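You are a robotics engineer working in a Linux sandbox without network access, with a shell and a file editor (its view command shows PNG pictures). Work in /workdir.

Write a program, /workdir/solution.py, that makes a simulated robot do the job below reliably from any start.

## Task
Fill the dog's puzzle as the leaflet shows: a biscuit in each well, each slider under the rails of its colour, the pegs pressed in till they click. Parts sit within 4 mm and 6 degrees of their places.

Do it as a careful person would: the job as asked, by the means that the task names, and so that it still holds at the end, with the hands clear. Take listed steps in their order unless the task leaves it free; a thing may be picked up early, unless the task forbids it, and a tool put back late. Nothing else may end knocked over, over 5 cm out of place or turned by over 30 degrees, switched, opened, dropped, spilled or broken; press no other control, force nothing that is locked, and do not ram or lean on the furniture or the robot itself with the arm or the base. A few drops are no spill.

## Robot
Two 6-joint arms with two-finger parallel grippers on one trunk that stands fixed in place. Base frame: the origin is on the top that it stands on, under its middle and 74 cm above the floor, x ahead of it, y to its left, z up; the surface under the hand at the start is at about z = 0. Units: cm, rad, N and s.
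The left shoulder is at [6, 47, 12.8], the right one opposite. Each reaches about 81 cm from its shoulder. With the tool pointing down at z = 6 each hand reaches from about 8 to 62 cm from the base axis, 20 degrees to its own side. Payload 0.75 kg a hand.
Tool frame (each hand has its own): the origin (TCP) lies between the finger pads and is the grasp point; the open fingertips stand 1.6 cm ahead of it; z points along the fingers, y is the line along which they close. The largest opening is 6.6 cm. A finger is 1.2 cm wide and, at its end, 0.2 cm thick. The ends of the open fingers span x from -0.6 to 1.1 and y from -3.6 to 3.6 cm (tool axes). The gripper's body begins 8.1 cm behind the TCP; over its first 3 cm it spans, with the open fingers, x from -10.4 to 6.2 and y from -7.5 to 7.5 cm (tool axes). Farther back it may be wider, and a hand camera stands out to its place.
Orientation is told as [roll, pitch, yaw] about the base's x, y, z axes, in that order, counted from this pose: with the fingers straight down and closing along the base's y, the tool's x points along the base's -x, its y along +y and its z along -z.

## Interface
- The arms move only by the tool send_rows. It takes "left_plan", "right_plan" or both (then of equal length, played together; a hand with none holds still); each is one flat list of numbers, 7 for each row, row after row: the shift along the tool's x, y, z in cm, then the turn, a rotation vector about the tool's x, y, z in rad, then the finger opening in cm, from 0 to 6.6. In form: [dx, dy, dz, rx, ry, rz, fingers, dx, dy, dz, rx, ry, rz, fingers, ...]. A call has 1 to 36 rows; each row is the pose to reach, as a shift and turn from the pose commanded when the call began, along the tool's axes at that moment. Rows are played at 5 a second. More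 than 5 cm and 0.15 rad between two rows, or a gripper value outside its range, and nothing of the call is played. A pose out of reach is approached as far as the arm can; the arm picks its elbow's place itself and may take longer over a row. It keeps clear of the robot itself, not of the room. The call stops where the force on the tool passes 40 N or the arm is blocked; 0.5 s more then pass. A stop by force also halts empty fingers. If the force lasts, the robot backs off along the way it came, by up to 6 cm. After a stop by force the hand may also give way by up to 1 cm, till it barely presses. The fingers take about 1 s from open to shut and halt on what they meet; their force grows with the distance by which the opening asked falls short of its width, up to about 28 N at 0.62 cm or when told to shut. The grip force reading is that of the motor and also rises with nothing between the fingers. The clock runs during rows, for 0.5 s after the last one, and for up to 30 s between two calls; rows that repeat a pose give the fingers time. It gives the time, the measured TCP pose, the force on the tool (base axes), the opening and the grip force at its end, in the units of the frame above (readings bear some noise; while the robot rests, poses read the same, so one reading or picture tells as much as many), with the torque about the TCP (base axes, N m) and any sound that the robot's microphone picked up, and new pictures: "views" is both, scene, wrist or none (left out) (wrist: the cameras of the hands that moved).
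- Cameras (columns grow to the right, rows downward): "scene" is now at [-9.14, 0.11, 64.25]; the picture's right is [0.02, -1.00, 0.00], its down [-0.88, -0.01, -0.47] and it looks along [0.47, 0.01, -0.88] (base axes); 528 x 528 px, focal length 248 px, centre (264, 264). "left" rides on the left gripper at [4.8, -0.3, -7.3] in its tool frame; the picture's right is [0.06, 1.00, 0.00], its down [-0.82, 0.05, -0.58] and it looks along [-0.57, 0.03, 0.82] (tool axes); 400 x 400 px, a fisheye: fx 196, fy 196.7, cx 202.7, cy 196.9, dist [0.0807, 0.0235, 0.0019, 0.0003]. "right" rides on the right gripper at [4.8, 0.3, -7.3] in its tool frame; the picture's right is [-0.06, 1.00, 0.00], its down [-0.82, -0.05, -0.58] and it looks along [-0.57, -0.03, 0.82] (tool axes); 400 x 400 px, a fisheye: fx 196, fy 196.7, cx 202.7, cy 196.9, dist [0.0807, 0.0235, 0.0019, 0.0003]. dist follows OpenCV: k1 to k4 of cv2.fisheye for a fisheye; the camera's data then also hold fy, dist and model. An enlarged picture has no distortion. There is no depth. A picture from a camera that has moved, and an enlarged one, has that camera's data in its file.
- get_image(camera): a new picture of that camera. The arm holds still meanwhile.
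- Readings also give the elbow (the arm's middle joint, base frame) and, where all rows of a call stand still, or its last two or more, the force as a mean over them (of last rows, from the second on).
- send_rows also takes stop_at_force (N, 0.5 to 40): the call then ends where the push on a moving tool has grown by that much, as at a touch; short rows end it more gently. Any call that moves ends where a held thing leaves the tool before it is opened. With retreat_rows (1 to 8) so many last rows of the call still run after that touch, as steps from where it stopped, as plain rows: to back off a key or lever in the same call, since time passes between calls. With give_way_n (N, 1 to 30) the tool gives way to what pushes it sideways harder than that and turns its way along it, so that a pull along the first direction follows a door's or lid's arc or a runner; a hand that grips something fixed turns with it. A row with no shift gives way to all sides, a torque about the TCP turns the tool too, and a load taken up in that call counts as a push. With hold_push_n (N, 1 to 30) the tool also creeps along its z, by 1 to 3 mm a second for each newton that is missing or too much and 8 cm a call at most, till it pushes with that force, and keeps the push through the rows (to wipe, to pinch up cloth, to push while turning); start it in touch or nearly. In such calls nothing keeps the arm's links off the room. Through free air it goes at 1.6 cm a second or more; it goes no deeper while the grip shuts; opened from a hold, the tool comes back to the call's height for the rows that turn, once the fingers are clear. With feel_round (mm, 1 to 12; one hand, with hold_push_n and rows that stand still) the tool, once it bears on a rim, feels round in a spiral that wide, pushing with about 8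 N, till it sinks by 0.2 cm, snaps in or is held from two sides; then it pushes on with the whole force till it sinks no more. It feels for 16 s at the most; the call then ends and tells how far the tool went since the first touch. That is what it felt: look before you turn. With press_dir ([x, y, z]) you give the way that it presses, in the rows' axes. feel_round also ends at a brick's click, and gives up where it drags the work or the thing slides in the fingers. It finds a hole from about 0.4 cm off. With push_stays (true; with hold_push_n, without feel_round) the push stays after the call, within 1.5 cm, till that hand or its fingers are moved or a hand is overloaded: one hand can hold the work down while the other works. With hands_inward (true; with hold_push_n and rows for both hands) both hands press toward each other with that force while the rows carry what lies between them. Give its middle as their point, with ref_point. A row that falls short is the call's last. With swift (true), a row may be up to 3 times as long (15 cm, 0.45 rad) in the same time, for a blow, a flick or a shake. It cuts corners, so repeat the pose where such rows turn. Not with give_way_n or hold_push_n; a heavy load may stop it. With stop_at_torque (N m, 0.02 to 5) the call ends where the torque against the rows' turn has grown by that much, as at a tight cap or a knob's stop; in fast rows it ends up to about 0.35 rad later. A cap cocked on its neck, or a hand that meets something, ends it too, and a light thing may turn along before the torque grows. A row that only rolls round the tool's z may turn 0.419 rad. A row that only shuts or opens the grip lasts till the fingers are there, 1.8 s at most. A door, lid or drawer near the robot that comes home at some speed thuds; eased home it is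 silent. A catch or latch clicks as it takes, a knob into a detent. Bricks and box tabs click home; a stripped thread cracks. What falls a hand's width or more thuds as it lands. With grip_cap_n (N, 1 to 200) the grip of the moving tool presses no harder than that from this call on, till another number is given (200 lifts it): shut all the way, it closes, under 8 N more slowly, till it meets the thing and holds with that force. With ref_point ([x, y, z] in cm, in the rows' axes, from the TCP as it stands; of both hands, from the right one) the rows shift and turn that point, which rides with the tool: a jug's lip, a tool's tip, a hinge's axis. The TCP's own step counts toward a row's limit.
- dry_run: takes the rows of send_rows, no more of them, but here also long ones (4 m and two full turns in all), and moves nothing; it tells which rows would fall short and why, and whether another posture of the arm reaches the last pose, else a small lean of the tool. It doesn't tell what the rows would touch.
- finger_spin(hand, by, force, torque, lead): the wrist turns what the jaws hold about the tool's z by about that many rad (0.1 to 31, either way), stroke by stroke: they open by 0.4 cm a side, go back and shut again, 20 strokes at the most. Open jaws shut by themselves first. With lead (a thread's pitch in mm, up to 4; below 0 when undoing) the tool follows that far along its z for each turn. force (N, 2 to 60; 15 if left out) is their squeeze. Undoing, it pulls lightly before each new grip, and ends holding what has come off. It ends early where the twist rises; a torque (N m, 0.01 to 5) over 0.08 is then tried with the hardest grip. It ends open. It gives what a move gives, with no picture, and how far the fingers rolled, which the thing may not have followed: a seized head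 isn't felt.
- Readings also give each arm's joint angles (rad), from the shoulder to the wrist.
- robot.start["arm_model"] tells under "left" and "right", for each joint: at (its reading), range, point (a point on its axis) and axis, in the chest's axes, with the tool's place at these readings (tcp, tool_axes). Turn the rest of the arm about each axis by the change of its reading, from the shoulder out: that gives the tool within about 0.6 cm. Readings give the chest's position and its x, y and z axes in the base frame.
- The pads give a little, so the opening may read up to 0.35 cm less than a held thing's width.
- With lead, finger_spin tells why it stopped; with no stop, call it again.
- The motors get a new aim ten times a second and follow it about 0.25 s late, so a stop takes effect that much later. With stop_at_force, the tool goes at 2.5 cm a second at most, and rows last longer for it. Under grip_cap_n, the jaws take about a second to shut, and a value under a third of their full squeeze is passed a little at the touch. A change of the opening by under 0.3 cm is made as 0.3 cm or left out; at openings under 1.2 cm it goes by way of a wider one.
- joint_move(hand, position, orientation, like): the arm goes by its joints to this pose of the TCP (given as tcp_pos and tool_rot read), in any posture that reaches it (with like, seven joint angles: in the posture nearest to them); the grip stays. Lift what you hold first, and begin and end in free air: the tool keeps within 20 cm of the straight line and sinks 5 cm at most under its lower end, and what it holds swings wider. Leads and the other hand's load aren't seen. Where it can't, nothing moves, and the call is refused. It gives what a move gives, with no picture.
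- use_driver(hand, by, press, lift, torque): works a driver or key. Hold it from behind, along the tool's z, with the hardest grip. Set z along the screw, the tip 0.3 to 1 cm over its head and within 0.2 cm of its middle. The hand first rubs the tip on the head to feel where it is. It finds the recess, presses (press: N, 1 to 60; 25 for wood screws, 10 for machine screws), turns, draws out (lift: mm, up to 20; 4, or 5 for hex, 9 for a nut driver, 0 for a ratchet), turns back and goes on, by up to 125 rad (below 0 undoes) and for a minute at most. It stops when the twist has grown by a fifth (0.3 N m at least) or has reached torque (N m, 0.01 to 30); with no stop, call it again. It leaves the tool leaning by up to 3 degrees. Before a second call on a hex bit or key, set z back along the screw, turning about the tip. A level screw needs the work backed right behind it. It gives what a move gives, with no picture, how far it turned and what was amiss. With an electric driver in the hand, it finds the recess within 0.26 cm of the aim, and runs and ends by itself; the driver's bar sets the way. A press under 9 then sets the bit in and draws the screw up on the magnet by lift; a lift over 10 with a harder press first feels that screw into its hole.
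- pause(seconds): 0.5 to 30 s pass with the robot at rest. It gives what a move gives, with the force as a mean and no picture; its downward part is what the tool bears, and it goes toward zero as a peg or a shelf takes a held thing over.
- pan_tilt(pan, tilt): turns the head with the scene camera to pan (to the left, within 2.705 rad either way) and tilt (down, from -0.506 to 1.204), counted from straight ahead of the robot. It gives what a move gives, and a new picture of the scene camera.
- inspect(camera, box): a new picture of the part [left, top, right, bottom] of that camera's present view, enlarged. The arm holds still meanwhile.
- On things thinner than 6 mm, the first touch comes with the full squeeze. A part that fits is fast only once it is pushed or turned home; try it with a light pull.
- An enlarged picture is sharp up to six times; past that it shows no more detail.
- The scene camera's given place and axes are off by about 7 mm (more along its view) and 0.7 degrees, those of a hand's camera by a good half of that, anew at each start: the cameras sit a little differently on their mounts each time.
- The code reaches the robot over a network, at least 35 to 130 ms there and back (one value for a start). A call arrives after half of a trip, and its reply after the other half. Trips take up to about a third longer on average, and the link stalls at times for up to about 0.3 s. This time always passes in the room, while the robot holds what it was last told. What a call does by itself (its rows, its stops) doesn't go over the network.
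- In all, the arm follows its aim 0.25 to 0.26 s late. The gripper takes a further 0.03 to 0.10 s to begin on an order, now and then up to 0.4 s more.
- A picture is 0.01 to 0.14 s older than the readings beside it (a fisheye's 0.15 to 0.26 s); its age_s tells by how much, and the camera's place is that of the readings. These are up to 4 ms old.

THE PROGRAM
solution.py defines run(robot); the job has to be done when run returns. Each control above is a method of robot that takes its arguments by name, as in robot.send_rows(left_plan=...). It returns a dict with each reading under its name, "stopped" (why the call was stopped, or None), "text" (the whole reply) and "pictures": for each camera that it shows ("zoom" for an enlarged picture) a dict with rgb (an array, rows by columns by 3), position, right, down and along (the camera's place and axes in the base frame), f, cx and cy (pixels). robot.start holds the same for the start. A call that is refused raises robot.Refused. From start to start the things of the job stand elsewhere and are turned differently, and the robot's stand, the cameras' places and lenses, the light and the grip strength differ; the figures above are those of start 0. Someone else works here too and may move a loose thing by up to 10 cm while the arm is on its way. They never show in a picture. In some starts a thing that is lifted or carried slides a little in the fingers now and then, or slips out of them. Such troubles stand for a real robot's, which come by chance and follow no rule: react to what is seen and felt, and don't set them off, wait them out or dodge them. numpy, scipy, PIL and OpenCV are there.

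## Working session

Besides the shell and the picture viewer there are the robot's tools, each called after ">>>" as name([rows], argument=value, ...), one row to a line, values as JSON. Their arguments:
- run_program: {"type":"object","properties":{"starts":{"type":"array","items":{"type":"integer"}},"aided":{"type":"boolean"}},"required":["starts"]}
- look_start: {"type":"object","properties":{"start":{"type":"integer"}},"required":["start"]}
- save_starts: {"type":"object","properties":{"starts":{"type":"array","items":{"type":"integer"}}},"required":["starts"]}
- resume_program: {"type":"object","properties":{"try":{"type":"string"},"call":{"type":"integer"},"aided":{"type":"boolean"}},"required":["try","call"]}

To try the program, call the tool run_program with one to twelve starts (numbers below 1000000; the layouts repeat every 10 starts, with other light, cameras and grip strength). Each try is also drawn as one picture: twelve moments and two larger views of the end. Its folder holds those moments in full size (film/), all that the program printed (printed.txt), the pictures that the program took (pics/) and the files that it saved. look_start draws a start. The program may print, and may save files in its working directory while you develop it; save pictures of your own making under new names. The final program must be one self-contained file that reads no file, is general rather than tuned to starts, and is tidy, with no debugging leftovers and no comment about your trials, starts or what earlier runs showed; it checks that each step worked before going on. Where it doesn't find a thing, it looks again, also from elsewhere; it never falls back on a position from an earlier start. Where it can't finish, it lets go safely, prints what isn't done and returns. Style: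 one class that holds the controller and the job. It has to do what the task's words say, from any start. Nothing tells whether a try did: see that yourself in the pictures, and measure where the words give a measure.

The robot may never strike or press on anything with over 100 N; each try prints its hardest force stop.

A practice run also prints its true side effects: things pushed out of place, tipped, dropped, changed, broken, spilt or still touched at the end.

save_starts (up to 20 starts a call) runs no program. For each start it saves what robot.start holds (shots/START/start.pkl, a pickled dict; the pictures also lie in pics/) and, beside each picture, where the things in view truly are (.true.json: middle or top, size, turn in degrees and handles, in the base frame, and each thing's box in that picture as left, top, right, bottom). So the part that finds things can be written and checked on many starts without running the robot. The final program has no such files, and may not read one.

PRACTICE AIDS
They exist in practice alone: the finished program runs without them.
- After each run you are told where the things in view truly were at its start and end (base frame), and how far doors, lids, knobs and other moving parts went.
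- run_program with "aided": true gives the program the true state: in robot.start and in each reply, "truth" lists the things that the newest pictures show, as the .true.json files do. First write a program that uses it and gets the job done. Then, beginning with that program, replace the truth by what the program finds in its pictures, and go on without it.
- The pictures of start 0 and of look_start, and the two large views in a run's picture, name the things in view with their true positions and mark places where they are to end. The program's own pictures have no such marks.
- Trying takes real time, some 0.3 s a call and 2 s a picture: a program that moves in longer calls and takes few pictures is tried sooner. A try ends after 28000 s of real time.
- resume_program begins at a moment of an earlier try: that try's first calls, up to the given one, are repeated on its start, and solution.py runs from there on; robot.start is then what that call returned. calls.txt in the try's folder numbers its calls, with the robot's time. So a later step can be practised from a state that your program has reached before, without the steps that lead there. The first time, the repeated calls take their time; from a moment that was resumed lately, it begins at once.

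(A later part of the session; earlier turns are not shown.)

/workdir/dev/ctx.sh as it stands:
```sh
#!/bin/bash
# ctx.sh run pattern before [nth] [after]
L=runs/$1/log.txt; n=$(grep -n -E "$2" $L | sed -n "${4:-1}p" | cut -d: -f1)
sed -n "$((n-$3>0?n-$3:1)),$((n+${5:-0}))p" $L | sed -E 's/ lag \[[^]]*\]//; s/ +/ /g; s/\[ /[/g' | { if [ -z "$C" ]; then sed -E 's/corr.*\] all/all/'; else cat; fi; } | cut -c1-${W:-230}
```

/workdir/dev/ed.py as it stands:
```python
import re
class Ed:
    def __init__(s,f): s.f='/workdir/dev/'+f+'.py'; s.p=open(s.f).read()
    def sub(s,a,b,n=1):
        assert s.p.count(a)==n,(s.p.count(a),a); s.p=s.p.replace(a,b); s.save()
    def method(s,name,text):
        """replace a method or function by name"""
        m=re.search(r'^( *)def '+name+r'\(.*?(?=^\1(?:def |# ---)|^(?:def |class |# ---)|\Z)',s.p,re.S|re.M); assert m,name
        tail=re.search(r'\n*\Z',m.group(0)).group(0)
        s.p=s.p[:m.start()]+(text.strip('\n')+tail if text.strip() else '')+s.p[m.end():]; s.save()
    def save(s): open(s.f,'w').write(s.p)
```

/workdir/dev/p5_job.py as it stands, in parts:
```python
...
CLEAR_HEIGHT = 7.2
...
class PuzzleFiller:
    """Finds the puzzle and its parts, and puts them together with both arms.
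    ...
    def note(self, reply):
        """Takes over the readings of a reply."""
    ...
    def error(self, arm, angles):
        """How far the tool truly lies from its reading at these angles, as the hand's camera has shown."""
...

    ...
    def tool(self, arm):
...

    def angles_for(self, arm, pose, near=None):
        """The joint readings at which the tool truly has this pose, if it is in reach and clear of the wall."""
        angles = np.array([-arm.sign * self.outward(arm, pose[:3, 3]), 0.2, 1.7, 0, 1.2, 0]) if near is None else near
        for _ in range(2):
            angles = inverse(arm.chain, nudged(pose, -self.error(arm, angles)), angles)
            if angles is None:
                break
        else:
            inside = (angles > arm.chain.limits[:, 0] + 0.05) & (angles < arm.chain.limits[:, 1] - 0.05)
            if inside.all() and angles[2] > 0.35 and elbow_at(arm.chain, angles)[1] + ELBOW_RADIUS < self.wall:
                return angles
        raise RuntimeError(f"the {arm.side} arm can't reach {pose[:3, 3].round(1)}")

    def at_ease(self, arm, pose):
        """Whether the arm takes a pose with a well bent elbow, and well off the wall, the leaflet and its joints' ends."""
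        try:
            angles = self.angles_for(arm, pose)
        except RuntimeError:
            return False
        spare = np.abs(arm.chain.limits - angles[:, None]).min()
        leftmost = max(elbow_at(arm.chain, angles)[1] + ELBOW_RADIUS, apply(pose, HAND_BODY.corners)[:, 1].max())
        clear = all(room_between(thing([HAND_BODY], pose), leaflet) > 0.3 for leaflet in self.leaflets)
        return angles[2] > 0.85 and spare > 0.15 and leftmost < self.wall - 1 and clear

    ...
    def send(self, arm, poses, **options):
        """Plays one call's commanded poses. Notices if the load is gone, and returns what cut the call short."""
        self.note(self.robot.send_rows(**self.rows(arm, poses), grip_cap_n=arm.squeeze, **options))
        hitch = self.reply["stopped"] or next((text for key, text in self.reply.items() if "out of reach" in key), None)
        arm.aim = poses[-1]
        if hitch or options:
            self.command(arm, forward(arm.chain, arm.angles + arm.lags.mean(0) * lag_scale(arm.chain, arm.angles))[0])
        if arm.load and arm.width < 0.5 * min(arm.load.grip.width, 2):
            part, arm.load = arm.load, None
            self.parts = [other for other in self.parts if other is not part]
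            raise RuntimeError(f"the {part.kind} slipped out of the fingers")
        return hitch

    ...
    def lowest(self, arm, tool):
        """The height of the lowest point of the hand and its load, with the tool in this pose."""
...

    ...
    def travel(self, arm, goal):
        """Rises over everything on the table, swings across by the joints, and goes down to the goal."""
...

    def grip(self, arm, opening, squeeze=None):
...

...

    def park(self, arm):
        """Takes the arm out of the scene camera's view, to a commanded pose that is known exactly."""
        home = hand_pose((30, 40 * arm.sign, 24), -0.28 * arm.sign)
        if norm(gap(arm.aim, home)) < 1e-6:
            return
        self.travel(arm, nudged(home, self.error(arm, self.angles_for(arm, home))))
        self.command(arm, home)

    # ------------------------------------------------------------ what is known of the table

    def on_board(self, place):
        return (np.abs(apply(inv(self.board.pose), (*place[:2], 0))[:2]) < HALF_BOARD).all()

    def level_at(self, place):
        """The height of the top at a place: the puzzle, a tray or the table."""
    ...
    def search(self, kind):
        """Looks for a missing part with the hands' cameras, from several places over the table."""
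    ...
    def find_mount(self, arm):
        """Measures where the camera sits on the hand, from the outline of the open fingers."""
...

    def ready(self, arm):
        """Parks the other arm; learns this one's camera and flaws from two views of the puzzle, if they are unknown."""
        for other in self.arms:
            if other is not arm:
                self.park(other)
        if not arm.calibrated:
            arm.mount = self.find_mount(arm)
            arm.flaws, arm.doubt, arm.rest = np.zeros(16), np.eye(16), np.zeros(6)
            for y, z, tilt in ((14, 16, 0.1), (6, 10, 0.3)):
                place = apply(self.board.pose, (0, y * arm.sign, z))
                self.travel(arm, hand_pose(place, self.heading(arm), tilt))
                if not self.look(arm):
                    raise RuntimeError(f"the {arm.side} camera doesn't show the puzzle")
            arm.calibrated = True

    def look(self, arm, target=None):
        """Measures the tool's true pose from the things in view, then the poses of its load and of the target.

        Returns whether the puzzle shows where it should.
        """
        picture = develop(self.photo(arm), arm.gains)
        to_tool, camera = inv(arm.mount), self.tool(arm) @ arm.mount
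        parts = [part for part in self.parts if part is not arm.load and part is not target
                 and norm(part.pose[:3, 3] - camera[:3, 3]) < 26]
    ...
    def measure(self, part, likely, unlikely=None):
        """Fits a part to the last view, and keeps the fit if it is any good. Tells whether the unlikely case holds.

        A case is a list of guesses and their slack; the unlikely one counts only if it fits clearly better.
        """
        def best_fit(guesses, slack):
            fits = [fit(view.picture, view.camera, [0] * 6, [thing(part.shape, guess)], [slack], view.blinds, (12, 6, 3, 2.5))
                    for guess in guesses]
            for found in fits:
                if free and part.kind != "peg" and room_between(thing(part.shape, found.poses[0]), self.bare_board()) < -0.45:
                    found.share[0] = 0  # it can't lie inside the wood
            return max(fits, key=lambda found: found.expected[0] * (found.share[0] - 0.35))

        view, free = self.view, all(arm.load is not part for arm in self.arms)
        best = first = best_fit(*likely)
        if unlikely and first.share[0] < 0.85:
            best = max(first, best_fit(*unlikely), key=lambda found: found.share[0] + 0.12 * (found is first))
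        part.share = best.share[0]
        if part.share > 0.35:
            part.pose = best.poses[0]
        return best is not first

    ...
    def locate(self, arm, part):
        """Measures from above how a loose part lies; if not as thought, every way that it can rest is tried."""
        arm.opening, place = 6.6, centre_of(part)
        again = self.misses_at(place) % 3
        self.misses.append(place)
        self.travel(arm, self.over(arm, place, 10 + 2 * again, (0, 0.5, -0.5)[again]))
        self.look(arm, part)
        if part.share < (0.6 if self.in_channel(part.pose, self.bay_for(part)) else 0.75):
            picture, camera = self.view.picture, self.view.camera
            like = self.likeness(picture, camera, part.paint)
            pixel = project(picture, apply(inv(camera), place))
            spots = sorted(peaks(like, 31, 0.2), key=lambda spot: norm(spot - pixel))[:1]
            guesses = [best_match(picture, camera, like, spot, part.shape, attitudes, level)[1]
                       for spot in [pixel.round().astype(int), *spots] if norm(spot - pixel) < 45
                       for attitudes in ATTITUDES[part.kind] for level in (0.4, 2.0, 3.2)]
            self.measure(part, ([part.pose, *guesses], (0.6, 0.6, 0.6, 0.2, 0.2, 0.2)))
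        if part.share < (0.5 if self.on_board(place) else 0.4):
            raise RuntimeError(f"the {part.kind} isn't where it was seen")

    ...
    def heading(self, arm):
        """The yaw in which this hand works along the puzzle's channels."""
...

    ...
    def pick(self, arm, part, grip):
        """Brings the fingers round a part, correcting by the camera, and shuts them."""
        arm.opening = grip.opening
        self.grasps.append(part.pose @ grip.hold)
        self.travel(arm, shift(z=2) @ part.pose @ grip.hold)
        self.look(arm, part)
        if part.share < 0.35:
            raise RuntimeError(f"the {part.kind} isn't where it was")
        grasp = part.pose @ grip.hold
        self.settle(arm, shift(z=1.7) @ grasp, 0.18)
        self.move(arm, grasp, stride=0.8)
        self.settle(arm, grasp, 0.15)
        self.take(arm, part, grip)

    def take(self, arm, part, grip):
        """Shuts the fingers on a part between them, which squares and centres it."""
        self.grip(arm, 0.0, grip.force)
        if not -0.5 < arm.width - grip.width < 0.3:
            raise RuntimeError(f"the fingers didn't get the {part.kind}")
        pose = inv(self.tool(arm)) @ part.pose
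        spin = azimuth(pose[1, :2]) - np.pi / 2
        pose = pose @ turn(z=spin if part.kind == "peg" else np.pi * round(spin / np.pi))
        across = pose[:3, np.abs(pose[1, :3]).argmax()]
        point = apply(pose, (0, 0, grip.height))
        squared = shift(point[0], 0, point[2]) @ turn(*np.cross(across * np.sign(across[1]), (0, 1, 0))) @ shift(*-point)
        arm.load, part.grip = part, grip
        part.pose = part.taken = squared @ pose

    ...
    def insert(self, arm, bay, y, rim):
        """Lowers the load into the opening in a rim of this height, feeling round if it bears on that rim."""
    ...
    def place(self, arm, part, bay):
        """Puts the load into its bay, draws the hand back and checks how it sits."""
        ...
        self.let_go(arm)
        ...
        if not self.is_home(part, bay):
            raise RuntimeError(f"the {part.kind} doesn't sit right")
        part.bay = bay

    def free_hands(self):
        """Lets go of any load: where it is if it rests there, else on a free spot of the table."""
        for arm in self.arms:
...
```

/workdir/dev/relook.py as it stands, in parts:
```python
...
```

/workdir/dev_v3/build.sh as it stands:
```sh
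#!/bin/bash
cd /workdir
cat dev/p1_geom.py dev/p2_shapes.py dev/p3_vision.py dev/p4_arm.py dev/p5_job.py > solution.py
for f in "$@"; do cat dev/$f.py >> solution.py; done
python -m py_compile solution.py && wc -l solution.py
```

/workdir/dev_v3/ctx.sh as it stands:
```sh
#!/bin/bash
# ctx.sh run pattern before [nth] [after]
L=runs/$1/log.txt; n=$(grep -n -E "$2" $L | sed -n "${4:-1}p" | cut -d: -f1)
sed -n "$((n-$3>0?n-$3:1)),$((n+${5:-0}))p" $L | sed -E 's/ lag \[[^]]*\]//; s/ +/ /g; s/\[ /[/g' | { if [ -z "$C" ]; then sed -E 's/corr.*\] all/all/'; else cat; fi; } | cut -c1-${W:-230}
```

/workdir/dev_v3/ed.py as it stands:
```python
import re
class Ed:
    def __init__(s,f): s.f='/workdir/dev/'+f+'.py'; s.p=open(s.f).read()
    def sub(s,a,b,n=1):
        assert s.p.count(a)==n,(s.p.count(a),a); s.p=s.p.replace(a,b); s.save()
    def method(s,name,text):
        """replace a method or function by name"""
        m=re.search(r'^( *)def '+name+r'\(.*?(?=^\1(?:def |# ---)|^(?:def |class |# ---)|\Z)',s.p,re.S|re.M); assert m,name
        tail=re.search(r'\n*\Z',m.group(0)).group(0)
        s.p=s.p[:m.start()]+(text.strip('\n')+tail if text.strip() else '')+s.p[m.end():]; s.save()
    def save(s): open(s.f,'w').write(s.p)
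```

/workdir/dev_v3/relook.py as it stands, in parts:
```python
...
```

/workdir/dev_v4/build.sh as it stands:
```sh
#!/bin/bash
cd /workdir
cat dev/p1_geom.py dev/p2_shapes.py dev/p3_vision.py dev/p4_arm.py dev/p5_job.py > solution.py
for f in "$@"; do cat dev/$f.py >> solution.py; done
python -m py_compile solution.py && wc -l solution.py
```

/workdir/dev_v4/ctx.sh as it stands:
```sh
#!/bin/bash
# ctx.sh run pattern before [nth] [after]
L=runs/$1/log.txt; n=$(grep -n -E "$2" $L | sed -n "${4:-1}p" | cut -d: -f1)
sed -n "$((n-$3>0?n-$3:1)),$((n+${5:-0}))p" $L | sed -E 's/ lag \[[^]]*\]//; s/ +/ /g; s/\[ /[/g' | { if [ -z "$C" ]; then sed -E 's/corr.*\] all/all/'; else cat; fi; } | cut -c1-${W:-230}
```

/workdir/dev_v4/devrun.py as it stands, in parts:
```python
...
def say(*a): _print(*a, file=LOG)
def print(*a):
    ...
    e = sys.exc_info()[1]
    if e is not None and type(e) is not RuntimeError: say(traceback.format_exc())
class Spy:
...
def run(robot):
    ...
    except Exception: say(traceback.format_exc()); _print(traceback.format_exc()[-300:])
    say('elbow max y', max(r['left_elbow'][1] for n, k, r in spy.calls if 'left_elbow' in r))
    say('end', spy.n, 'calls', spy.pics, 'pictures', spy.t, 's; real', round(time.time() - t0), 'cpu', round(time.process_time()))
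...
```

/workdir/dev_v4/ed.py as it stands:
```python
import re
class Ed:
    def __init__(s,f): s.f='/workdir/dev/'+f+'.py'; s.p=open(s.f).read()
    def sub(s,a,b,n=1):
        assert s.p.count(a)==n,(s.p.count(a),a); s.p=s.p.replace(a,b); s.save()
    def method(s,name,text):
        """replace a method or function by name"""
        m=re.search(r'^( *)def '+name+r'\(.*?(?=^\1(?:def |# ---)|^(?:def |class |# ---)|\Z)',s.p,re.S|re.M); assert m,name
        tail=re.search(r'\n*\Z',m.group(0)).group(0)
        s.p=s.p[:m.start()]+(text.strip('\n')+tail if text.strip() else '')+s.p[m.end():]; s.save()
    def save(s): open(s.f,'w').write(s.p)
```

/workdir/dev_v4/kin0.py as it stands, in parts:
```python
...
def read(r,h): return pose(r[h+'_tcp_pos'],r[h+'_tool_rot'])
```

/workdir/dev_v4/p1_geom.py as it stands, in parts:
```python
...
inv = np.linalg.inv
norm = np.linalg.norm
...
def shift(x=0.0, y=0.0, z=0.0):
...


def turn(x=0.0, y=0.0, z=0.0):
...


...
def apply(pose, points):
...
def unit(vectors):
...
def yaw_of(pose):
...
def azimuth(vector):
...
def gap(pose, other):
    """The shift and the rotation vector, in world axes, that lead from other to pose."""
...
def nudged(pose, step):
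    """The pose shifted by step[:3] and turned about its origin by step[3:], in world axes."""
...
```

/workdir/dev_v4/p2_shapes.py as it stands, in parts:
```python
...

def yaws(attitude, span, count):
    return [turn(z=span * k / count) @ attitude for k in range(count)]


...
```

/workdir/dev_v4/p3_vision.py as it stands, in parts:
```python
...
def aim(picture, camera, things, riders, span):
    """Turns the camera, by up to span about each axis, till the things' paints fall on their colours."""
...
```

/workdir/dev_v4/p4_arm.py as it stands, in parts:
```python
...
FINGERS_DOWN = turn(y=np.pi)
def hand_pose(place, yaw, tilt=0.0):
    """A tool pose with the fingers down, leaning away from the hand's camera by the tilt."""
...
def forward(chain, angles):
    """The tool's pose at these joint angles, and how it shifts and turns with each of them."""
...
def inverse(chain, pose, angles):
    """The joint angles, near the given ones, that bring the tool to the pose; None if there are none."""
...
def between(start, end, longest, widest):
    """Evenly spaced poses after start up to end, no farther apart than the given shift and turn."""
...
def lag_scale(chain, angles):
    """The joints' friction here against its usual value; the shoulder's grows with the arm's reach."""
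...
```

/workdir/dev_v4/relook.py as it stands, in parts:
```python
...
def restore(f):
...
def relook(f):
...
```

View /tmp/a.png

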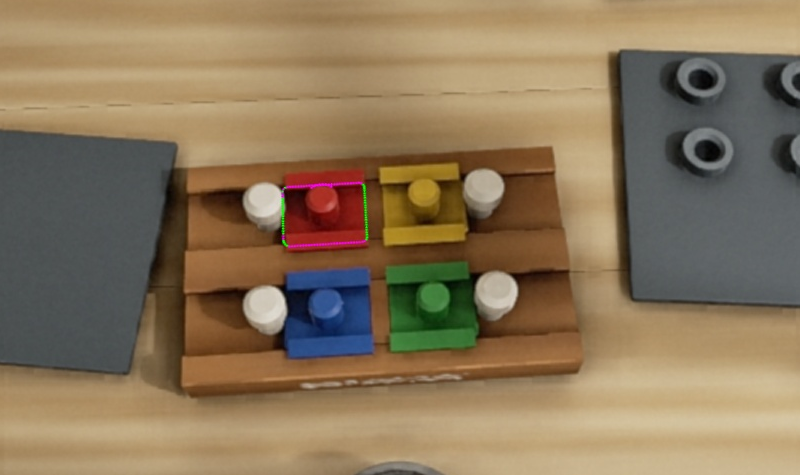

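```bash
cd /workdir && cat > /tmp/e.py <<'EOF'
import sys; sys.path.insert(0,'/workdir/dev')
from ed import Ed
e=Ed('p2_shapes')
e.sub('''def yaws(attitude''','''def spun(part, pose, spin):
    """A pose of the part, turned about its axis by as much of this spin as leaves its looks the same."""
    return pose @ turn(z=spin if part.kind == "peg" else np.pi * round(spin / np.pi))


def yaws(attitude''')
e=Ed('p5_job')
e.sub('''raise RuntimeError(f"the {arm.side} arm can't reach {pose''','''raise ValueError(f"the {arm.side} arm can't reach {pose''')
e.sub('''            angles = self.angles_for(arm, pose)
        except RuntimeError:''','''            angles = self.angles_for(arm, pose)
        except ValueError:''')
e.method('command','''
    def command(self, arm, angles):
        """Commands a posture outright, so that the pose from which rows count is known exactly."""
        arm.aim = forward(arm.chain, angles)[0]
        turns = Rotation.from_matrix((arm.aim @ FINGERS_DOWN)[:3, :3]).as_euler("xyz")
        self.note(self.robot.joint_move(hand=arm.side, position=arm.aim[:3, 3].tolist(), orientation=turns.tolist(),
                                        like=np.insert(angles, 2, 0).tolist()))
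''')
e.sub('''self.command(arm, forward(arm.chain, arm.angles + arm.lags.mean(0) * lag_scale(arm.chain, arm.angles))[0])''','''self.command(arm, arm.angles + arm.lags.mean(0) * lag_scale(arm.chain, arm.angles))''')
e.method('park','''
    def park(self, arm):
        """Takes the arm out of the scene camera's view, to a commanded pose that is known exactly."""
        home = hand_pose((30, 40 * arm.sign, 24), -0.28 * arm.sign)
        if norm(gap(arm.aim, home)) < 1e-3:
            return
        angles = inverse(arm.chain, home, self.angles_for(arm, home))
        try:
            self.travel(arm, nudged(home, self.error(arm, angles)))
        except ValueError:  # from a stretched or twisted posture: straight up, then by the joints
            rise = max(0, CLEAR_HEIGHT + 6 - self.lowest(arm, self.tool(arm)))
            self.send(arm, between(arm.aim, shift(z=rise) @ arm.aim, 2, 0.1))
        self.command(arm, angles)
''')
e.sub('''        if part.share > 0.35:
            part.pose = best.poses[0]
''','''        if part.share > 0.35:
            part.pose = spun(part, best.poses[0], yaw_of(inv(best.poses[0]) @ part.pose))
''')
e.sub('''        spin = azimuth(pose[1, :2]) - np.pi / 2
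        pose = pose @ turn(z=spin if part.kind == "peg" else np.pi * round(spin / np.pi))
''','''        pose = spun(part, pose, azimuth(pose[1, :2]) - np.pi / 2)
''')
e.sub('''        self.look(arm, part)
        if part.share < 0.35:
            raise RuntimeError(f"the {part.kind} isn't where it was")
        grasp = part.pose @ grip.hold
''','''        self.look(arm, part)
        grasp = part.pose @ grip.hold
        if part.share < 0.35 or norm(gap(grasp, self.grasps[-1])[3:]) > 0.5:
            raise RuntimeError(f"the {part.kind} isn't where it was")
''')
e.sub('''            raise RuntimeError(f"the {part.kind} doesn't sit right")
        part.bay = bay
''','''            raise RuntimeError(f"the {part.kind} doesn't sit right")
        for other in self.parts:  # it covers or locks what went into the bay before it
            other.sure |= other.bay is bay
        part.bay = bay
''')
e=Ed('devrun')
e.sub("say('elbow max y', max(r['left_elbow'][1] for n, k, r in spy.calls if 'left_elbow' in r))","say('elbow max y', max([0] + [r['left_elbow'][1] for n, k, r in spy.calls if 'left_elbow' in r]))")
e.sub("e is not None and type(e) is not RuntimeError:","e is not None and type(e) is not RuntimeError and 'reach' not in str(e):")
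EOF
python /tmp/e.py && dev/build.sh devrun && for r in 38 32 42 44 49; do echo "#### $r"; grep -n "PRINT Trouble" runs/023_start$r/log.txt; done; W=250 dev/ctx.sh 023_start38 "PRINT Trouble" 6 1 3;  W=250 dev/ctx.sh 023_start32 "PRINT Trouble" 6 1 3; W=250 dev/ctx.sh 023_start42 "PRINT Trouble" 6 1 3
```

```text
1606 solution.py
#### 38
136:PRINT Trouble: the slider isn't where it was
#### 32
104:PRINT Trouble: the left camera doesn't show the puzzle
#### 42
17:PRINT Trouble: the biscuit isn't where it was
#### 44
194:PRINT Trouble: the fingers didn't get the slider
#### 49
190:PRINT Trouble: the slider or the puzzle isn't where it should be
look 34 #139 left all 0.78/336 brd 0.78 | slider 0.87 at [4. 3.65 2.4 ] yaw -0.0 lean [0. 0.] | est-true [0.05 0.11 0. ] z [2.4, 5.4] tyaw 0 tilt 0
 move #140 l to [4.43 22.41 10. ] off [0.02 0.01 0. ] [0. 0. -0.2] F [2. -5. -0.]
look 35 #141 left all 0.78/71 brd 0.64 | slider 0.96 at [4.4 22.45 0.84] yaw 1.1 lean [0.3 -0.2] | est-true [0.13 -0.03 -0.06] z [0.9, 3.9] tyaw 2 tilt 0
== pick slider t=207.4 #142 direct z-axis [-0. -0. -1.] y-axis [1. -0.07 0. ] open 4.20 room 5.25
 move #143 l to [4.42 22.14 5.64] off [0.03 -0.09 0.12] [-0.2 -0.3 0.2] F [1. -0. 2.]
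look 36 #144 left all 0.58/145 brd 0.55 | slider 0.00 at [4.42 22.44 0.85] yaw 1.1 lean [0.3 -0.2] | est-true [9.14 1.52 -0.05] z [0.9, 3.9] tyaw 5 tilt 0
PRINT Trouble: the slider isn't where it was
 move #145 l to [4.43 40.05 24.13] off [-0.03 -0.09 0.27] [-0.3 -0. 0.1] F [0. -1. -3.]
 command #146 moved [-0.07 0.06 -0.16] in 0.8s F [0. -0. 2.]
survey 37 #149 board [21.63 0.38] -5.1 wall 61.25 seated 5 s1 [-4.8 31.8 0.9] | s2 [-4.5 20.9 0.9] | s3 [4.2 32. 0.9] | p [8.3 -31. 0.9] | p [7.2 -23.1 0.9] | p [13.7 -22.2 0.9] | p [14.8 -30.1 0.9]
 command #121 moved [0.01 -0.06 -0.03] in 0.8s F [-2. -0. -1.]
survey 24 #124 board [25.58 0.36] -5.7 wall 61.0 seated 4 s0 [-7.7 20.6 0.9] | s1 [-8.6 30.2 0.9] | s2 [1.3 21.6 0.9] | s3 [0.3 31.2 0.9] | p [4.5 -24.2 0.9] | p [4.4 -32.2 0.9] | p [11. -24.3 0.9] | p [10.9 -32.3 0.9]
 grip [6.6] -> 6.6 0.0
 move #126 l to [0.45 39.88 20. ] off [-0.05 -0.13 0.01] [0.1 0.3 0.3] F [3. -1. 2.]
 move #128 l to [-0. 14. 16.] off [-0.35 0.04 -0.12] [0. -0.1 -0.2] F [-3. 4. -2.]
look 25 #129 left all 0.12/343 brd 0.09
PRINT Trouble: the left camera doesn't show the puzzle
 move #130 l to [0.45 39.88 24. ] off [0.03 0.1 -0.19] [0.3 0.2 0.1] F [3. -1. 2.]
 command #131 moved [-0.03 -0.05 0. ] in 0.8s F [1. 0. 1.]
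survey 26 #134 board [25.58 0.36] -5.7 wall 61.0 seated 4 s0 [-7.6 20.7 0.9] | s1 [-8.6 30.2 0.9] | s2 [1.4 21.6 0.9] | s3 [0.3 31.1 0.9] | p [4.5 -24.2 0.9] | p [4.4 -32.2 0.9] | p [11. -24.3 0.9] | p [10.9 -32.3 0.9]
look 3 #14 right all 0.73/500 brd 0.73
 move #15 r to [-3.26 -20.82 10. ] off [-0.11 -0.26 -0.34] [-0.4 -0.1 -0.1] F [2. 4. -1.]
look 4 #16 right all 0.75/318 brd 0.74 | biscuit 0.91 at [-3.24 -20.81 0.88] yaw -85.8 lean [-0.1 -0.2] | est-true [-0. 0.04 -0.08] z [0.9, 2.2] tyaw -86 tilt 0
== pick biscuit t=22.7 #17 direct z-axis [0.09 -0. -1. ] y-axis [0.03 1. 0. ] open 2.16 room 1.87
 move #18 r to [-3.04 -20.79 5.12] off [-0.08 0.07 0.19] [0.2 -0.1 0.2] F [-0. 0. 2.]
look 5 #19 right all 0.84/88 brd 0.83 | biscuit 0.00 at [-3.24 -20.81 0.88] yaw -85.8 lean [-0.1 -0.2] | est-true [-2.75 1.26 -0.08] z [0.9, 2.2] tyaw -82 tilt 0
PRINT Trouble: the biscuit isn't where it was
 move #20 r to [8.86 -40.3 23.92] off [-0.08 -0.08 -0.09] [-0.2 0.5 -0.1] F [1. 0. -3.]
 command #21 moved [-0.04 0.09 0.01] in 0.8s F [0. 1. 1.]
survey 6 #24 board [25.95 0.34] -5.9 wall 60.75 seated 0 b [-3.4 -35.5 0.9] | b [-3.4 -30.6 0.9] | b [-3.3 -25.7 0.9] | b [-0.4 -22.1 0.9] | s0 [-7.7 20.6 0.9] | s1 [-8.7 30.1 0.9] | s2 [1.3 21.5 0.9] | s3 [0.3 31.1 0.9] | p [4.4 -32.2 0.9] | p [4.5 
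```

```bash
cd /workdir && W=250 dev/ctx.sh 023_start44 "PRINT Trouble" 22 1 3; echo;  W=250 dev/ctx.sh 023_start49 "PRINT Trouble" 12 1 4
```

```text
 settle 2 left [0. 0.07 0.14] [0.3 0.1 -0.1]
 move #185 l T to [-4.05 -10.39 5.14] off [-0.05 0.05 0.14] [-0.2 -0.2 -0.3] F [0. -2. 1.] load [-4.05 -9.96 2.65] w 2.02
 press 0 -> [-4.05 -9.97 2.54] yaw -0.4 lean [-0.1 0.2] F [0.5 -1.7 5.9] w 2.04
 grip [3.2] -> 3.24 0.0
look 47 #188 left all 0.71/216 brd 0.71 | slider 0.85 at [-4.02 -10.04 2.4 ] yaw 0.0 lean [0. 0.] | est-true [-0.06 -0.16 0. ] z [2.4, 5.4] tyaw 0 tilt 0
 grip [0. 10.] -> 2.11 8.9
 move #190 l T to [-4.03 -8.75 4.86] off [-0.04 -0.1 0.05] [-0.2 0. 0. ] F [2. -11. 2.] load [-4.03 -8.62 2.33] w 2.11
look 48 #191 left all 0.60/246 brd 0.60 | load 0.85 w=2.11 hand [0.69 -0. 2.5 ] 9.9 at [-4.04 -8.63 2.31] yaw -6.0 lean [0. 0.2] | est-true [-0.06 -0.15 -0.09] z [2.4, 5.4] tyaw 1 tilt 0
 move #192 l T to [-4.03 -6.25 4.86] off [-0.02 -0.17 0. ] [-0.1 0. 0. ] F [1. -7. 0.] load [-4.01 -6.18 2.28] w 2.11
look 49 #193 left all 0.71/322 brd 0.71 | load 0.85 w=2.11 hand [0.69 -0. 2.5 ] 9.9 at [-4.02 -6.18 2.24] yaw -6.0 lean [-0. -0.5] | est-true [-0.03 -0.12 -0.16] z [2.4, 5.4] tyaw 1 tilt 0
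 move #194 l T to [-4.03 -3.45 4.86] off [-0.14 -0.31 0.02] [-0.5 0.1 -0.6] F [2. -13. 0.] load [-4.11 -3.55 2.3 ] w 2.11
 grip [3.2] -> 3.05 0.0
 move #196 l to [-4. -2.8 9.3] off [-0.12 0.16 -0.59] [0.6 0.2 -0.2] F [0. -0. -2.]
look 50 #197 left all 0.84/318 brd 0.83 | slider 0.91 at [-4. -3.6 2.4] yaw -0.0 lean [0. 0.] | est-true [0. -0.04 0. ] z [2.4, 5.4] tyaw 0 tilt 0
 move #198 l to [-7.99 30.92 10. ] off [0.05 -0.06 0.02] [-0.2 0.2 0. ] F [3. -3. 1.]
look 51 #199 left all 0.44/59 brd 0.44 | slider 0.97 at [-7.94 30.97 0.9 ] yaw 4.8 lean [0.3 -0.1] | est-true [-0.02 0.14 -0. ] z [0.9, 3.9] tyaw 5 tilt 0
== pick slider t=285.7 #200 direct z-axis [-0. -0.34 -0.94] y-axis [1. -0. -0.] open 4.20 room 11.35
 move #201 l to [-7.93 30.99 5.74] off [-0.01 0.12 0.26] [-0. -0.5 -0.5] F [-0. -1. 2.]
look 52 #202 left all 0.31/92 brd 0.31 | slider 0.47 at [-8.02 31.12 0.85] yaw 4.4 lean [0.1 1.1] | est-true [-0.41 6.22 -0.05] z [0.9, 3.9] tyaw 5 tilt 0
 settle 1 left [-0.07 0.06 -0.13] [0. 0.6 -0.1]
 move #204 l to [-8.02 31.21 3.7 ] off [0.1 -0.04 0.03] [-0.3 -0.2 -0.1] F [-0. -0. 2.]
 grip [0. 200.] -> 0.0 22.5
PRINT Trouble: the fingers didn't get the slider
 grip [0.5] -> 0.6 0.1
 move #207 l to [1.31 40.22 24.02] off [0.07 0.03 -0.27] [0.4 0.3 0.1] F [-3. 1. -3.]
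 command #208 moved [-0.03 -0.04 0.02] in 0.8s F [-0. -1. 0.]

 press 0 -> [4. -9.84 2.29] yaw 0.5 lean [-0.2 0.5] F [-1.7 2.2 4.9] w 2.06
 grip [3.2] -> 3.25 0.0
look 47 #197 left all 0.61/242 brd 0.64 | slider 0.73 at [4.01 -9.85 2.4 ] yaw 0.0 lean [0. 0.] | est-true [0.12 -0.1 0. ] z [2.4, 5.4] tyaw -1 tilt 0
 grip [0. 10.] -> 2.11 8.1
 move #199 l T to [4. -8.17 4.95] off [0.04 -0.08 0.09] [0. 0.2 -0.2] F [4. -8. -1.] load [4.04 -8.57 2.37] w 2.11
look 48 #200 left all 0.54/249 brd 0.57 | load 0.73 w=2.11 hand [1.27 0. 2.37] 35.3 at [4.03 -8.55 2.42] yaw 2.1 lean [0.2 0.3] | est-true [0.13 0.01 0.02] z [2.4, 5.4] tyaw -1 tilt 0
 move #201 l T to [4. -5.67 4.95] off [0.04 0.02 0.13] [-0.4 -0. 0. ] F [2. -6. -1.] load [4.04 -6. 2.42] w 2.11
look 49 #202 left all 0.59/294 brd 0.57 | load 0.73 w=2.11 hand [1.27 0. 2.37] 35.3 at [4.03 -6.01 2.38] yaw 2.1 lean [0.2 0.1] | est-true [0.11 -0.07 -0.02] z [2.4, 5.4] tyaw -1 tilt 0
 move #203 l T to [4. -2.87 4.95] off [-0.03 -0.28 0.13] [-0.6 -0.1 0.1] F [4. -11. -2.] load [4. -3.51 2.41] w 2.11
 grip [3.2] -> 3.12 0.0
 move #205 l to [3.91 -0.51 8.76] off [0.19 -0.06 -0.07] [-0. -0.6 -0.1] F [3. -6. -1.]
look 50 #206 left all 0.78/296 brd 0.78 | slider 0.33 at [3.99 -3.53 2.42] yaw 2.1 lean [0.1 0.6] | est-true [0.03 0.12 0.02] z [2.4, 5.4] tyaw 0 tilt 0
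PRINT Trouble: the slider or the puzzle isn't where it should be
 move #207 l to [3.58 45.51 24.31] off [-0.01 -0.03 0.02] [-0.1 0.2 -0.3] F [4. -2. 0.]
 command #208 moved [-0.01 0.03 -0.12] in 0.8s F [1. 0. 3.]
survey 51 #211 board [22.97 -5.61] -4.0 wall 56.0 seated 6 s1 [5.3 -3.6 2.4] | s3 [4.1 32.1 0.9] | p [6.6 -22.6 0.9] | p [7.2 -30.5 0.9] | p [13.1 -22.2 0.9] | p [13.7 -30.1 0.9]
 move #212 r to [5.26 -3.61 10. ] off [0.1 -0.01 -0.12] [0.1 0.2 -0.3] F [-2. -4. 0.]
```

```bash
cd /workdir && W=250 C=1 dev/ctx.sh 023_start32 "PRINT Trouble" 1 1 14 | cut -c1-160; python - <<'EOF'
import glob,re,numpy as np
R=[]
for f in sorted(glob.glob('/workdir/runs/0*/log.txt')):
    L=open(f).read().split('\n'); last=None; pick=False
    for i,l in enumerate(L):
        m=re.search(r'(?:\| |identify )(biscuit|slider|peg) (\d\.\d\d) at',l)
        if m:
            if pick:
                e=re.search(r'est-true \[([^\]]*)\]',l); e=np.linalg.norm([float(x) for x in e.group(1).split()]) if e else -1
                R.append((float(m.group(2))/last,float(m.group(2)),last,e,m.group(1),f.split('/')[-2],l[:8])); pick=False
            last=float(m.group(2))
        if l.startswith('== pick'): pick=True
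R.sort(); print(len(R))
for r in R[:34]: print('%.2f %.2f %.2f err %.2f'%r[:4],*r[4:])
EOF
cp runs/023_start32/look025.jpg /tmp/a.jpg
```

```text
look 25 #129 left corr [0. 0. 0.] [0. 0. 0.] all 0.12/343 brd 0.09
PRINT Trouble: the left camera doesn't show the puzzle
 move #130 l to [0.45 39.88 24. ] off [0.03 0.1 -0.19] [0.3 0.2 0.1] F [3. -1. 2.]
 command #131 moved [-0.03 -0.05 0. ] in 0.8s F [1. 0. 1.]
survey 26 #134 board [25.58 0.36] -5.7 wall 61.0 seated 4 s0 [-7.6 20.7 0.9] | s1 [-8.6 30.2 0.9] | s2 [1.4 21.6 0.9] | s3 [0.3 31.1 0.9] | p [4.5 -24.2 0.9] | 
 grip [6.6] -> 6.6 0.2
 move #136 l to [0.46 39.88 20. ] off [-0.1 -0.1 0.01] [-0. 0.3 -0.1] F [1. -0. 2.]
 move #138 l to [-0. 14. 16.] off [0.03 -0.2 0.06] [-0.1 -0.2 -0.2] F [-2. 4. -1.]
look 27 #139 left corr [-0.33 -0.54 0.23] [-3.2 2.6 4.3] all 0.74/372 brd 0.71
 move #140 l to [0. 6. 10.] off [-0.12 -0.16 -0.01] [0.2 0.1 -0.1] F [1. -1. 2.]
look 28 #141 left corr [-0.02 0.11 0.07] [0.2 -0.2 -0. ] all 0.69/465 brd 0.69
 move #142 l to [1.29 21.6 10. ] off [-0.2 0.09 -0.39] [0.3 0.4 0.1] F [4. -3. -1.]
look 29 #143 left corr [-0.03 -0.03 0.17] [-0.1 -0.2 0.1] all 0.74/140 brd 0.56 | slider 0.24 at [1.3 21.61 0.89] yaw 5.9 lean [0. 0.] | est-true [-0.74 -2.94 -
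 identify slider 0.98 at [2.15 24.56 1.12] yaw 5.1 lean [5.9 -1. ] | est-true [0.26 -0.01 0.21] z [0.9, 3.9] tyaw 5 tilt 0
== pick slider t=206.1 #144 direct z-axis [0. -0. -1.] y-axis [1. -0.01 -0. ] open 4.20 room 2.90
 move #145 l to [2.37 24.23 5.91] off [0.12 -0.14 0.38] [-0.3 -0.5 -0.7] F [0. -0. 2.]
401
0.00 0.00 0.90 err 4.83 biscuit 019_start26 look 10 
0.00 0.00 0.91 err 3.03 biscuit 023_start42 look 5 #
0.00 0.00 0.91 err 5.53 biscuit 020_start1 look 28 
0.00 0.00 0.92 err 4.91 biscuit 021_start33 look 15 
0.00 0.00 0.96 err 9.27 slider 023_start38 look 36 
0.13 0.07 0.54 err 2.44 biscuit 021_start43 look 33 
0.35 0.19 0.54 err 2.48 biscuit 021_start43 look 68 
0.45 0.26 0.58 err 2.45 biscuit 021_start43 look 54 
0.48 0.47 0.97 err 6.23 slider 023_start44 look 52 
0.51 0.29 0.57 err 2.41 biscuit 021_start43 look 96 
0.53 0.32 0.60 err 2.49 biscuit 021_start43 look 89 
0.70 0.52 0.74 err 1.98 biscuit 021_start43 look 103
0.71 0.40 0.56 err 2.26 biscuit 021_start43 look 75 
0.73 0.61 0.83 err 2.28 biscuit 021_start43 look 47 
0.74 0.61 0.82 err 2.26 biscuit 021_start43 look 82 
0.79 0.61 0.77 err 1.36 biscuit 021_start43 look 61 
0.84 0.81 0.97 err 0.18 slider 023_start42 look 55 
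0.86 0.83 0.97 err 0.19 slider 023_start38 look 47 
0.86 0.83 0.97 err 0.28 slider 021_start35 look 44 
0.86 0.78 0.91 err 0.21 biscuit 020_start8 look 64 
0.86 0.81 0.94 err 0.12 peg 020_start1 look 81 
0.87 0.76 0.87 err 0.22 biscuit 020_start8 look 52 
0.89 0.86 0.97 err 0.27 slider 023_start45 look 44 
0.89 0.80 0.90 err 0.31 biscuit 020_start8 look 76 
0.90 0.87 0.97 err 0.24 slider 023_start44 look 55 
0.91 0.87 0.96 err 0.10 peg 023_start43 look 67 
0.91 0.89 0.98 err 0.20 slider 023_start32 look 30 
0.92 0.89 0.97 err 0.12 slider 023_start46 look 44 
0.92 0.89 0.97 err 0.38 slider 023_start48 look 44 
0.92 0.90 0.98 err 0.74 slider 018_start9 look 84 
0.93 0.89 0.96 err 0.11 peg 018_start3 look 83 
0.93 0.90 0.97 err 0.41 slider 023_start40 look 44 
0.93 0.90 0.97 err 0.48 slider 021_start32 look 67 
0.93 0.79 0.85 err 0.25 biscuit 020_start8 look 40 
```

View /workdir/runs/023_start32/look025.jpg

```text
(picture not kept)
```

```bash
cd /workdir && cat > dev/xaim.py <<'EOF'
exec(open('dev/relook.py').read().split("if __name__")[0])
_aim=aim
def aim(picture,camera,things,riders,span):
    c=_aim(picture,camera,things,riders,span); print('   aim',np.degrees(gap(inv(camera)@c,np.eye(4))[3:]).round(1)); return c
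for k in sys.argv[2:]:
    f=f'runs/{sys.argv[1]}/look{int(k):03d}.pkl'
    s0,st,d=restore(f); c0=s0.tool(st['arm'])@st['arm'].mount
    s=relook(f); print('   fit',np.degrees(gap(inv(c0)@s.last_look[1].camera,np.eye(4))[3:]).round(1),gap(inv(c0)@s.last_look[1].camera,np.eye(4))[:3]); print(st['arm'].mount[:3,3], st['arm'].gains)
EOF
python dev/xaim.py 023_start32 25 27 | cut -c1-200; grep -h -E "look [0-9]+ .* corr" runs/02[13]*/log.txt | awk '{print}' | python -c "
import sys,re,numpy as np
R=[]
for l in sys.stdin:
    m=re.search(r'corr \[([^\]]*)\] \[([^\]]*)\] all (\S+)/',l); a=np.array(m.group(2).split(),float); t=np.array(m.group(1).split(),float)
    if np.linalg.norm(a)>2.5: R.append((np.linalg.norm(a).round(1),np.linalg.norm(t).round(1),float(m.group(3))))
print(sorted(R)[::-1][:30])"
```

```text
   aim [-6.8 -6.1 -0. ]
look 25 #0 left corr [0. 0. 0.] [0. 0. 0.] all 0.12/343 brd 0.09
   fit [-7.5 -3.   2.9] [-1.39  0.01 -1.11]
[ 5.06 -0.26 -7.24] [0.92 0.91 0.83]
   aim [-4.  -0.3 -2.8]
look 27 #0 left corr [-0.33 -0.54  0.23] [-3.2  2.6  4.3] all 0.74/372 brd 0.71
   fit [-3.3  1.  -4.8] [-0.47  0.07  0.21]
[ 5.06 -0.27 -7.25] [1.05 1.04 0.96]
[(np.float64(6.0), np.float64(0.7), 0.74), (np.float64(5.9), np.float64(0.6), 0.72), (np.float64(5.7), np.float64(0.7), 0.74), (np.float64(5.1), np.float64(0.6), 0.79), (np.float64(4.8), np.float64(0.1), 0.82), (np.float64(4.7), np.float64(0.4), 0.74), (np.float64(4.6), np.float64(0.6), 0.78), (np.float64(4.5), np.float64(0.8), 0.73), (np.float64(4.5), np.float64(0.3), 0.71), (np.float64(4.4), np.float64(1.3), 0.82), (np.float64(4.4), np.float64(1.3), 0.82), (np.float64(4.4), np.float64(0.6), 0.79), (np.float64(4.1), np.float64(0.3), 0.81), (np.float64(4.0), np.float64(1.4), 0.75), (np.float64(3.9), np.float64(1.2), 0.71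), (np.float64(3.9), np.float64(0.5), 0.71), (np.float64(3.9), np.float64(0.5), 0.7), (np.float64(3.8), np.float64(0.5), 0.76), (np.float64(3.7), np.float64(0.4), 0.79), (np.float64(3.6), np.float64(0.4), 0.79), (np.float64(3.4), np.float64(0.6), 0.73), (np.float64(3.2), np.float64(0.7), 0.73), (np.float64(3.0), np.float64(0.5), 0.72), (np.float64(3.0), np.float64(0.4), 0.77), (np.float64(3.0), np.float64(0.4), 0.74), (np.float64(2.9), np.float64(0.4), 0.69), (np.float64(2.6), np.float64(1.1), 0.74), (np.float64(2.6), np.float64(0.1), 0.79), (np.float64(2.5), np.float64(1.2), 0.75), (np.float64(2.5), np.float64(1.0), 0.81)]
```

```bash
cd /workdir && cat > /tmp/e.py <<'EOF'
import sys; sys.path.insert(0,'/workdir/dev')
from ed import Ed
e=Ed('p3_vision')
e.sub('''    best = np.zeros(3)
    for stride, count, rolls in ((0.025, int(span / 0.025), (0,)), (0.012, 1, (-3, -1.5, 0, 1.5, 3)), (0.006, 1, (-2, 0, 2))):
        grid = range(-count, count + 1)
        best = max((best + stride * np.array([a, b, c]) for a in grid for b in grid for c in rolls), key=score)
''','''    best = np.zeros(3)
    for stride, count, rolls in ((0.025, int(span / 0.025), 2), (0.012, 1, 2), (0.006, 1, 1)):
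        steps = product(range(-count, count + 1), range(-count, count + 1), range(-2 * rolls, 2 * rolls + 1, 2))
        best = max((best + stride * np.array(step) for step in steps), key=score)
''')
EOF
cat > dev/xaim2.py <<'EOF'
exec(open('dev/relook.py').read().split("if __name__")[0])
import re
rng=np.random.default_rng(0); res=[]
for run in sorted(glob.glob('runs/02[13]*')):
    L=open(run+'/log.txt').read()
    for side in ('left','right'):
        m=re.search(r'look (\d+) #\d+ '+side,L)
        if not m: continue
        f=f'{run}/look{int(m.group(1)):03d}.pkl'
        s,st,d=restore(f); arm=st['arm']; s.raw=d['raw']
        if not PuzzleFiller.look(s,arm): print('fails as is',f); continue
        true=s.tool(arm); out=''
        for k in range(3):
            s,st,d=restore(f); arm=st['arm']
            arm.read=nudged(true,np.r_[unit(rng.normal(size=3))*rng.uniform(.3,1.4),unit(rng.normal(size=3))*np.radians(rng.uniform(6,9))])
            ok=PuzzleFiller.look(s,arm); g=gap(s.tool(arm),true); res.append((ok,ok and norm(g[:3])>.3))
print(len(res),np.sum(res,0))
EOF
time python dev/xaim2.py; python /tmp/e.py; time python dev/xaim2.py
```

```text
fails as is runs/023_start32/look025.pkl
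135 [133   0]
138 [138   0]
real	0m26.450s
user	0m48.170s
sys	0m1.408s

real	0m32.931s
user	1m1.363s
sys	0m1.209s
```

```bash
cd /workdir && cat > /tmp/e.py <<'EOF'
import sys; sys.path.insert(0,'/workdir/dev')
from ed import Ed
e=Ed('p5_job')
e.method('ready','''
    def ready(self, arm):
        """Parks the other arm, and calibrates this one if that is still to do."""
        for other in self.arms:
            if other is not arm:
                self.park(other)
        if not arm.calibrated:
            self.calibrate(arm)

    def calibrate(self, arm):
        """Learns the arm's camera and flaws from two views of the puzzle."""
        arm.mount = self.find_mount(arm)
        arm.flaws, arm.doubt, arm.rest = np.zeros(16), np.eye(16), np.zeros(6)
        views = 0
        for x, y, z, tilt in ((0, 14, 16, 0.1), (0, 6, 10, 0.3), (-3, 10, 18, 0.2), (-2, 8, 12, 0.1)):
            place = apply(self.board.pose, (x, y * arm.sign, z))
            self.travel(arm, hand_pose(place, self.heading(arm), tilt))
            views += self.look(arm)
            if views == 2:
                arm.calibrated = True
                return
        raise RuntimeError(f"the {arm.side} camera doesn't show the puzzle")
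''')
e.sub('''        arm.opening = grip.opening
        self.grasps''','''        arm.opening, share = grip.opening, part.share
        self.grasps''')
e.sub('''        if part.share < 0.35 or norm(gap(grasp''','''        if part.share < max(0.35, 0.65 * share) or norm(gap(grasp''')
EOF
python /tmp/e.py; sed -i 's/^SEED = .*/SEED = 0/' dev/xdrop.py; dev/build.sh devrun xdrop
```

```text
1644 solution.py
```

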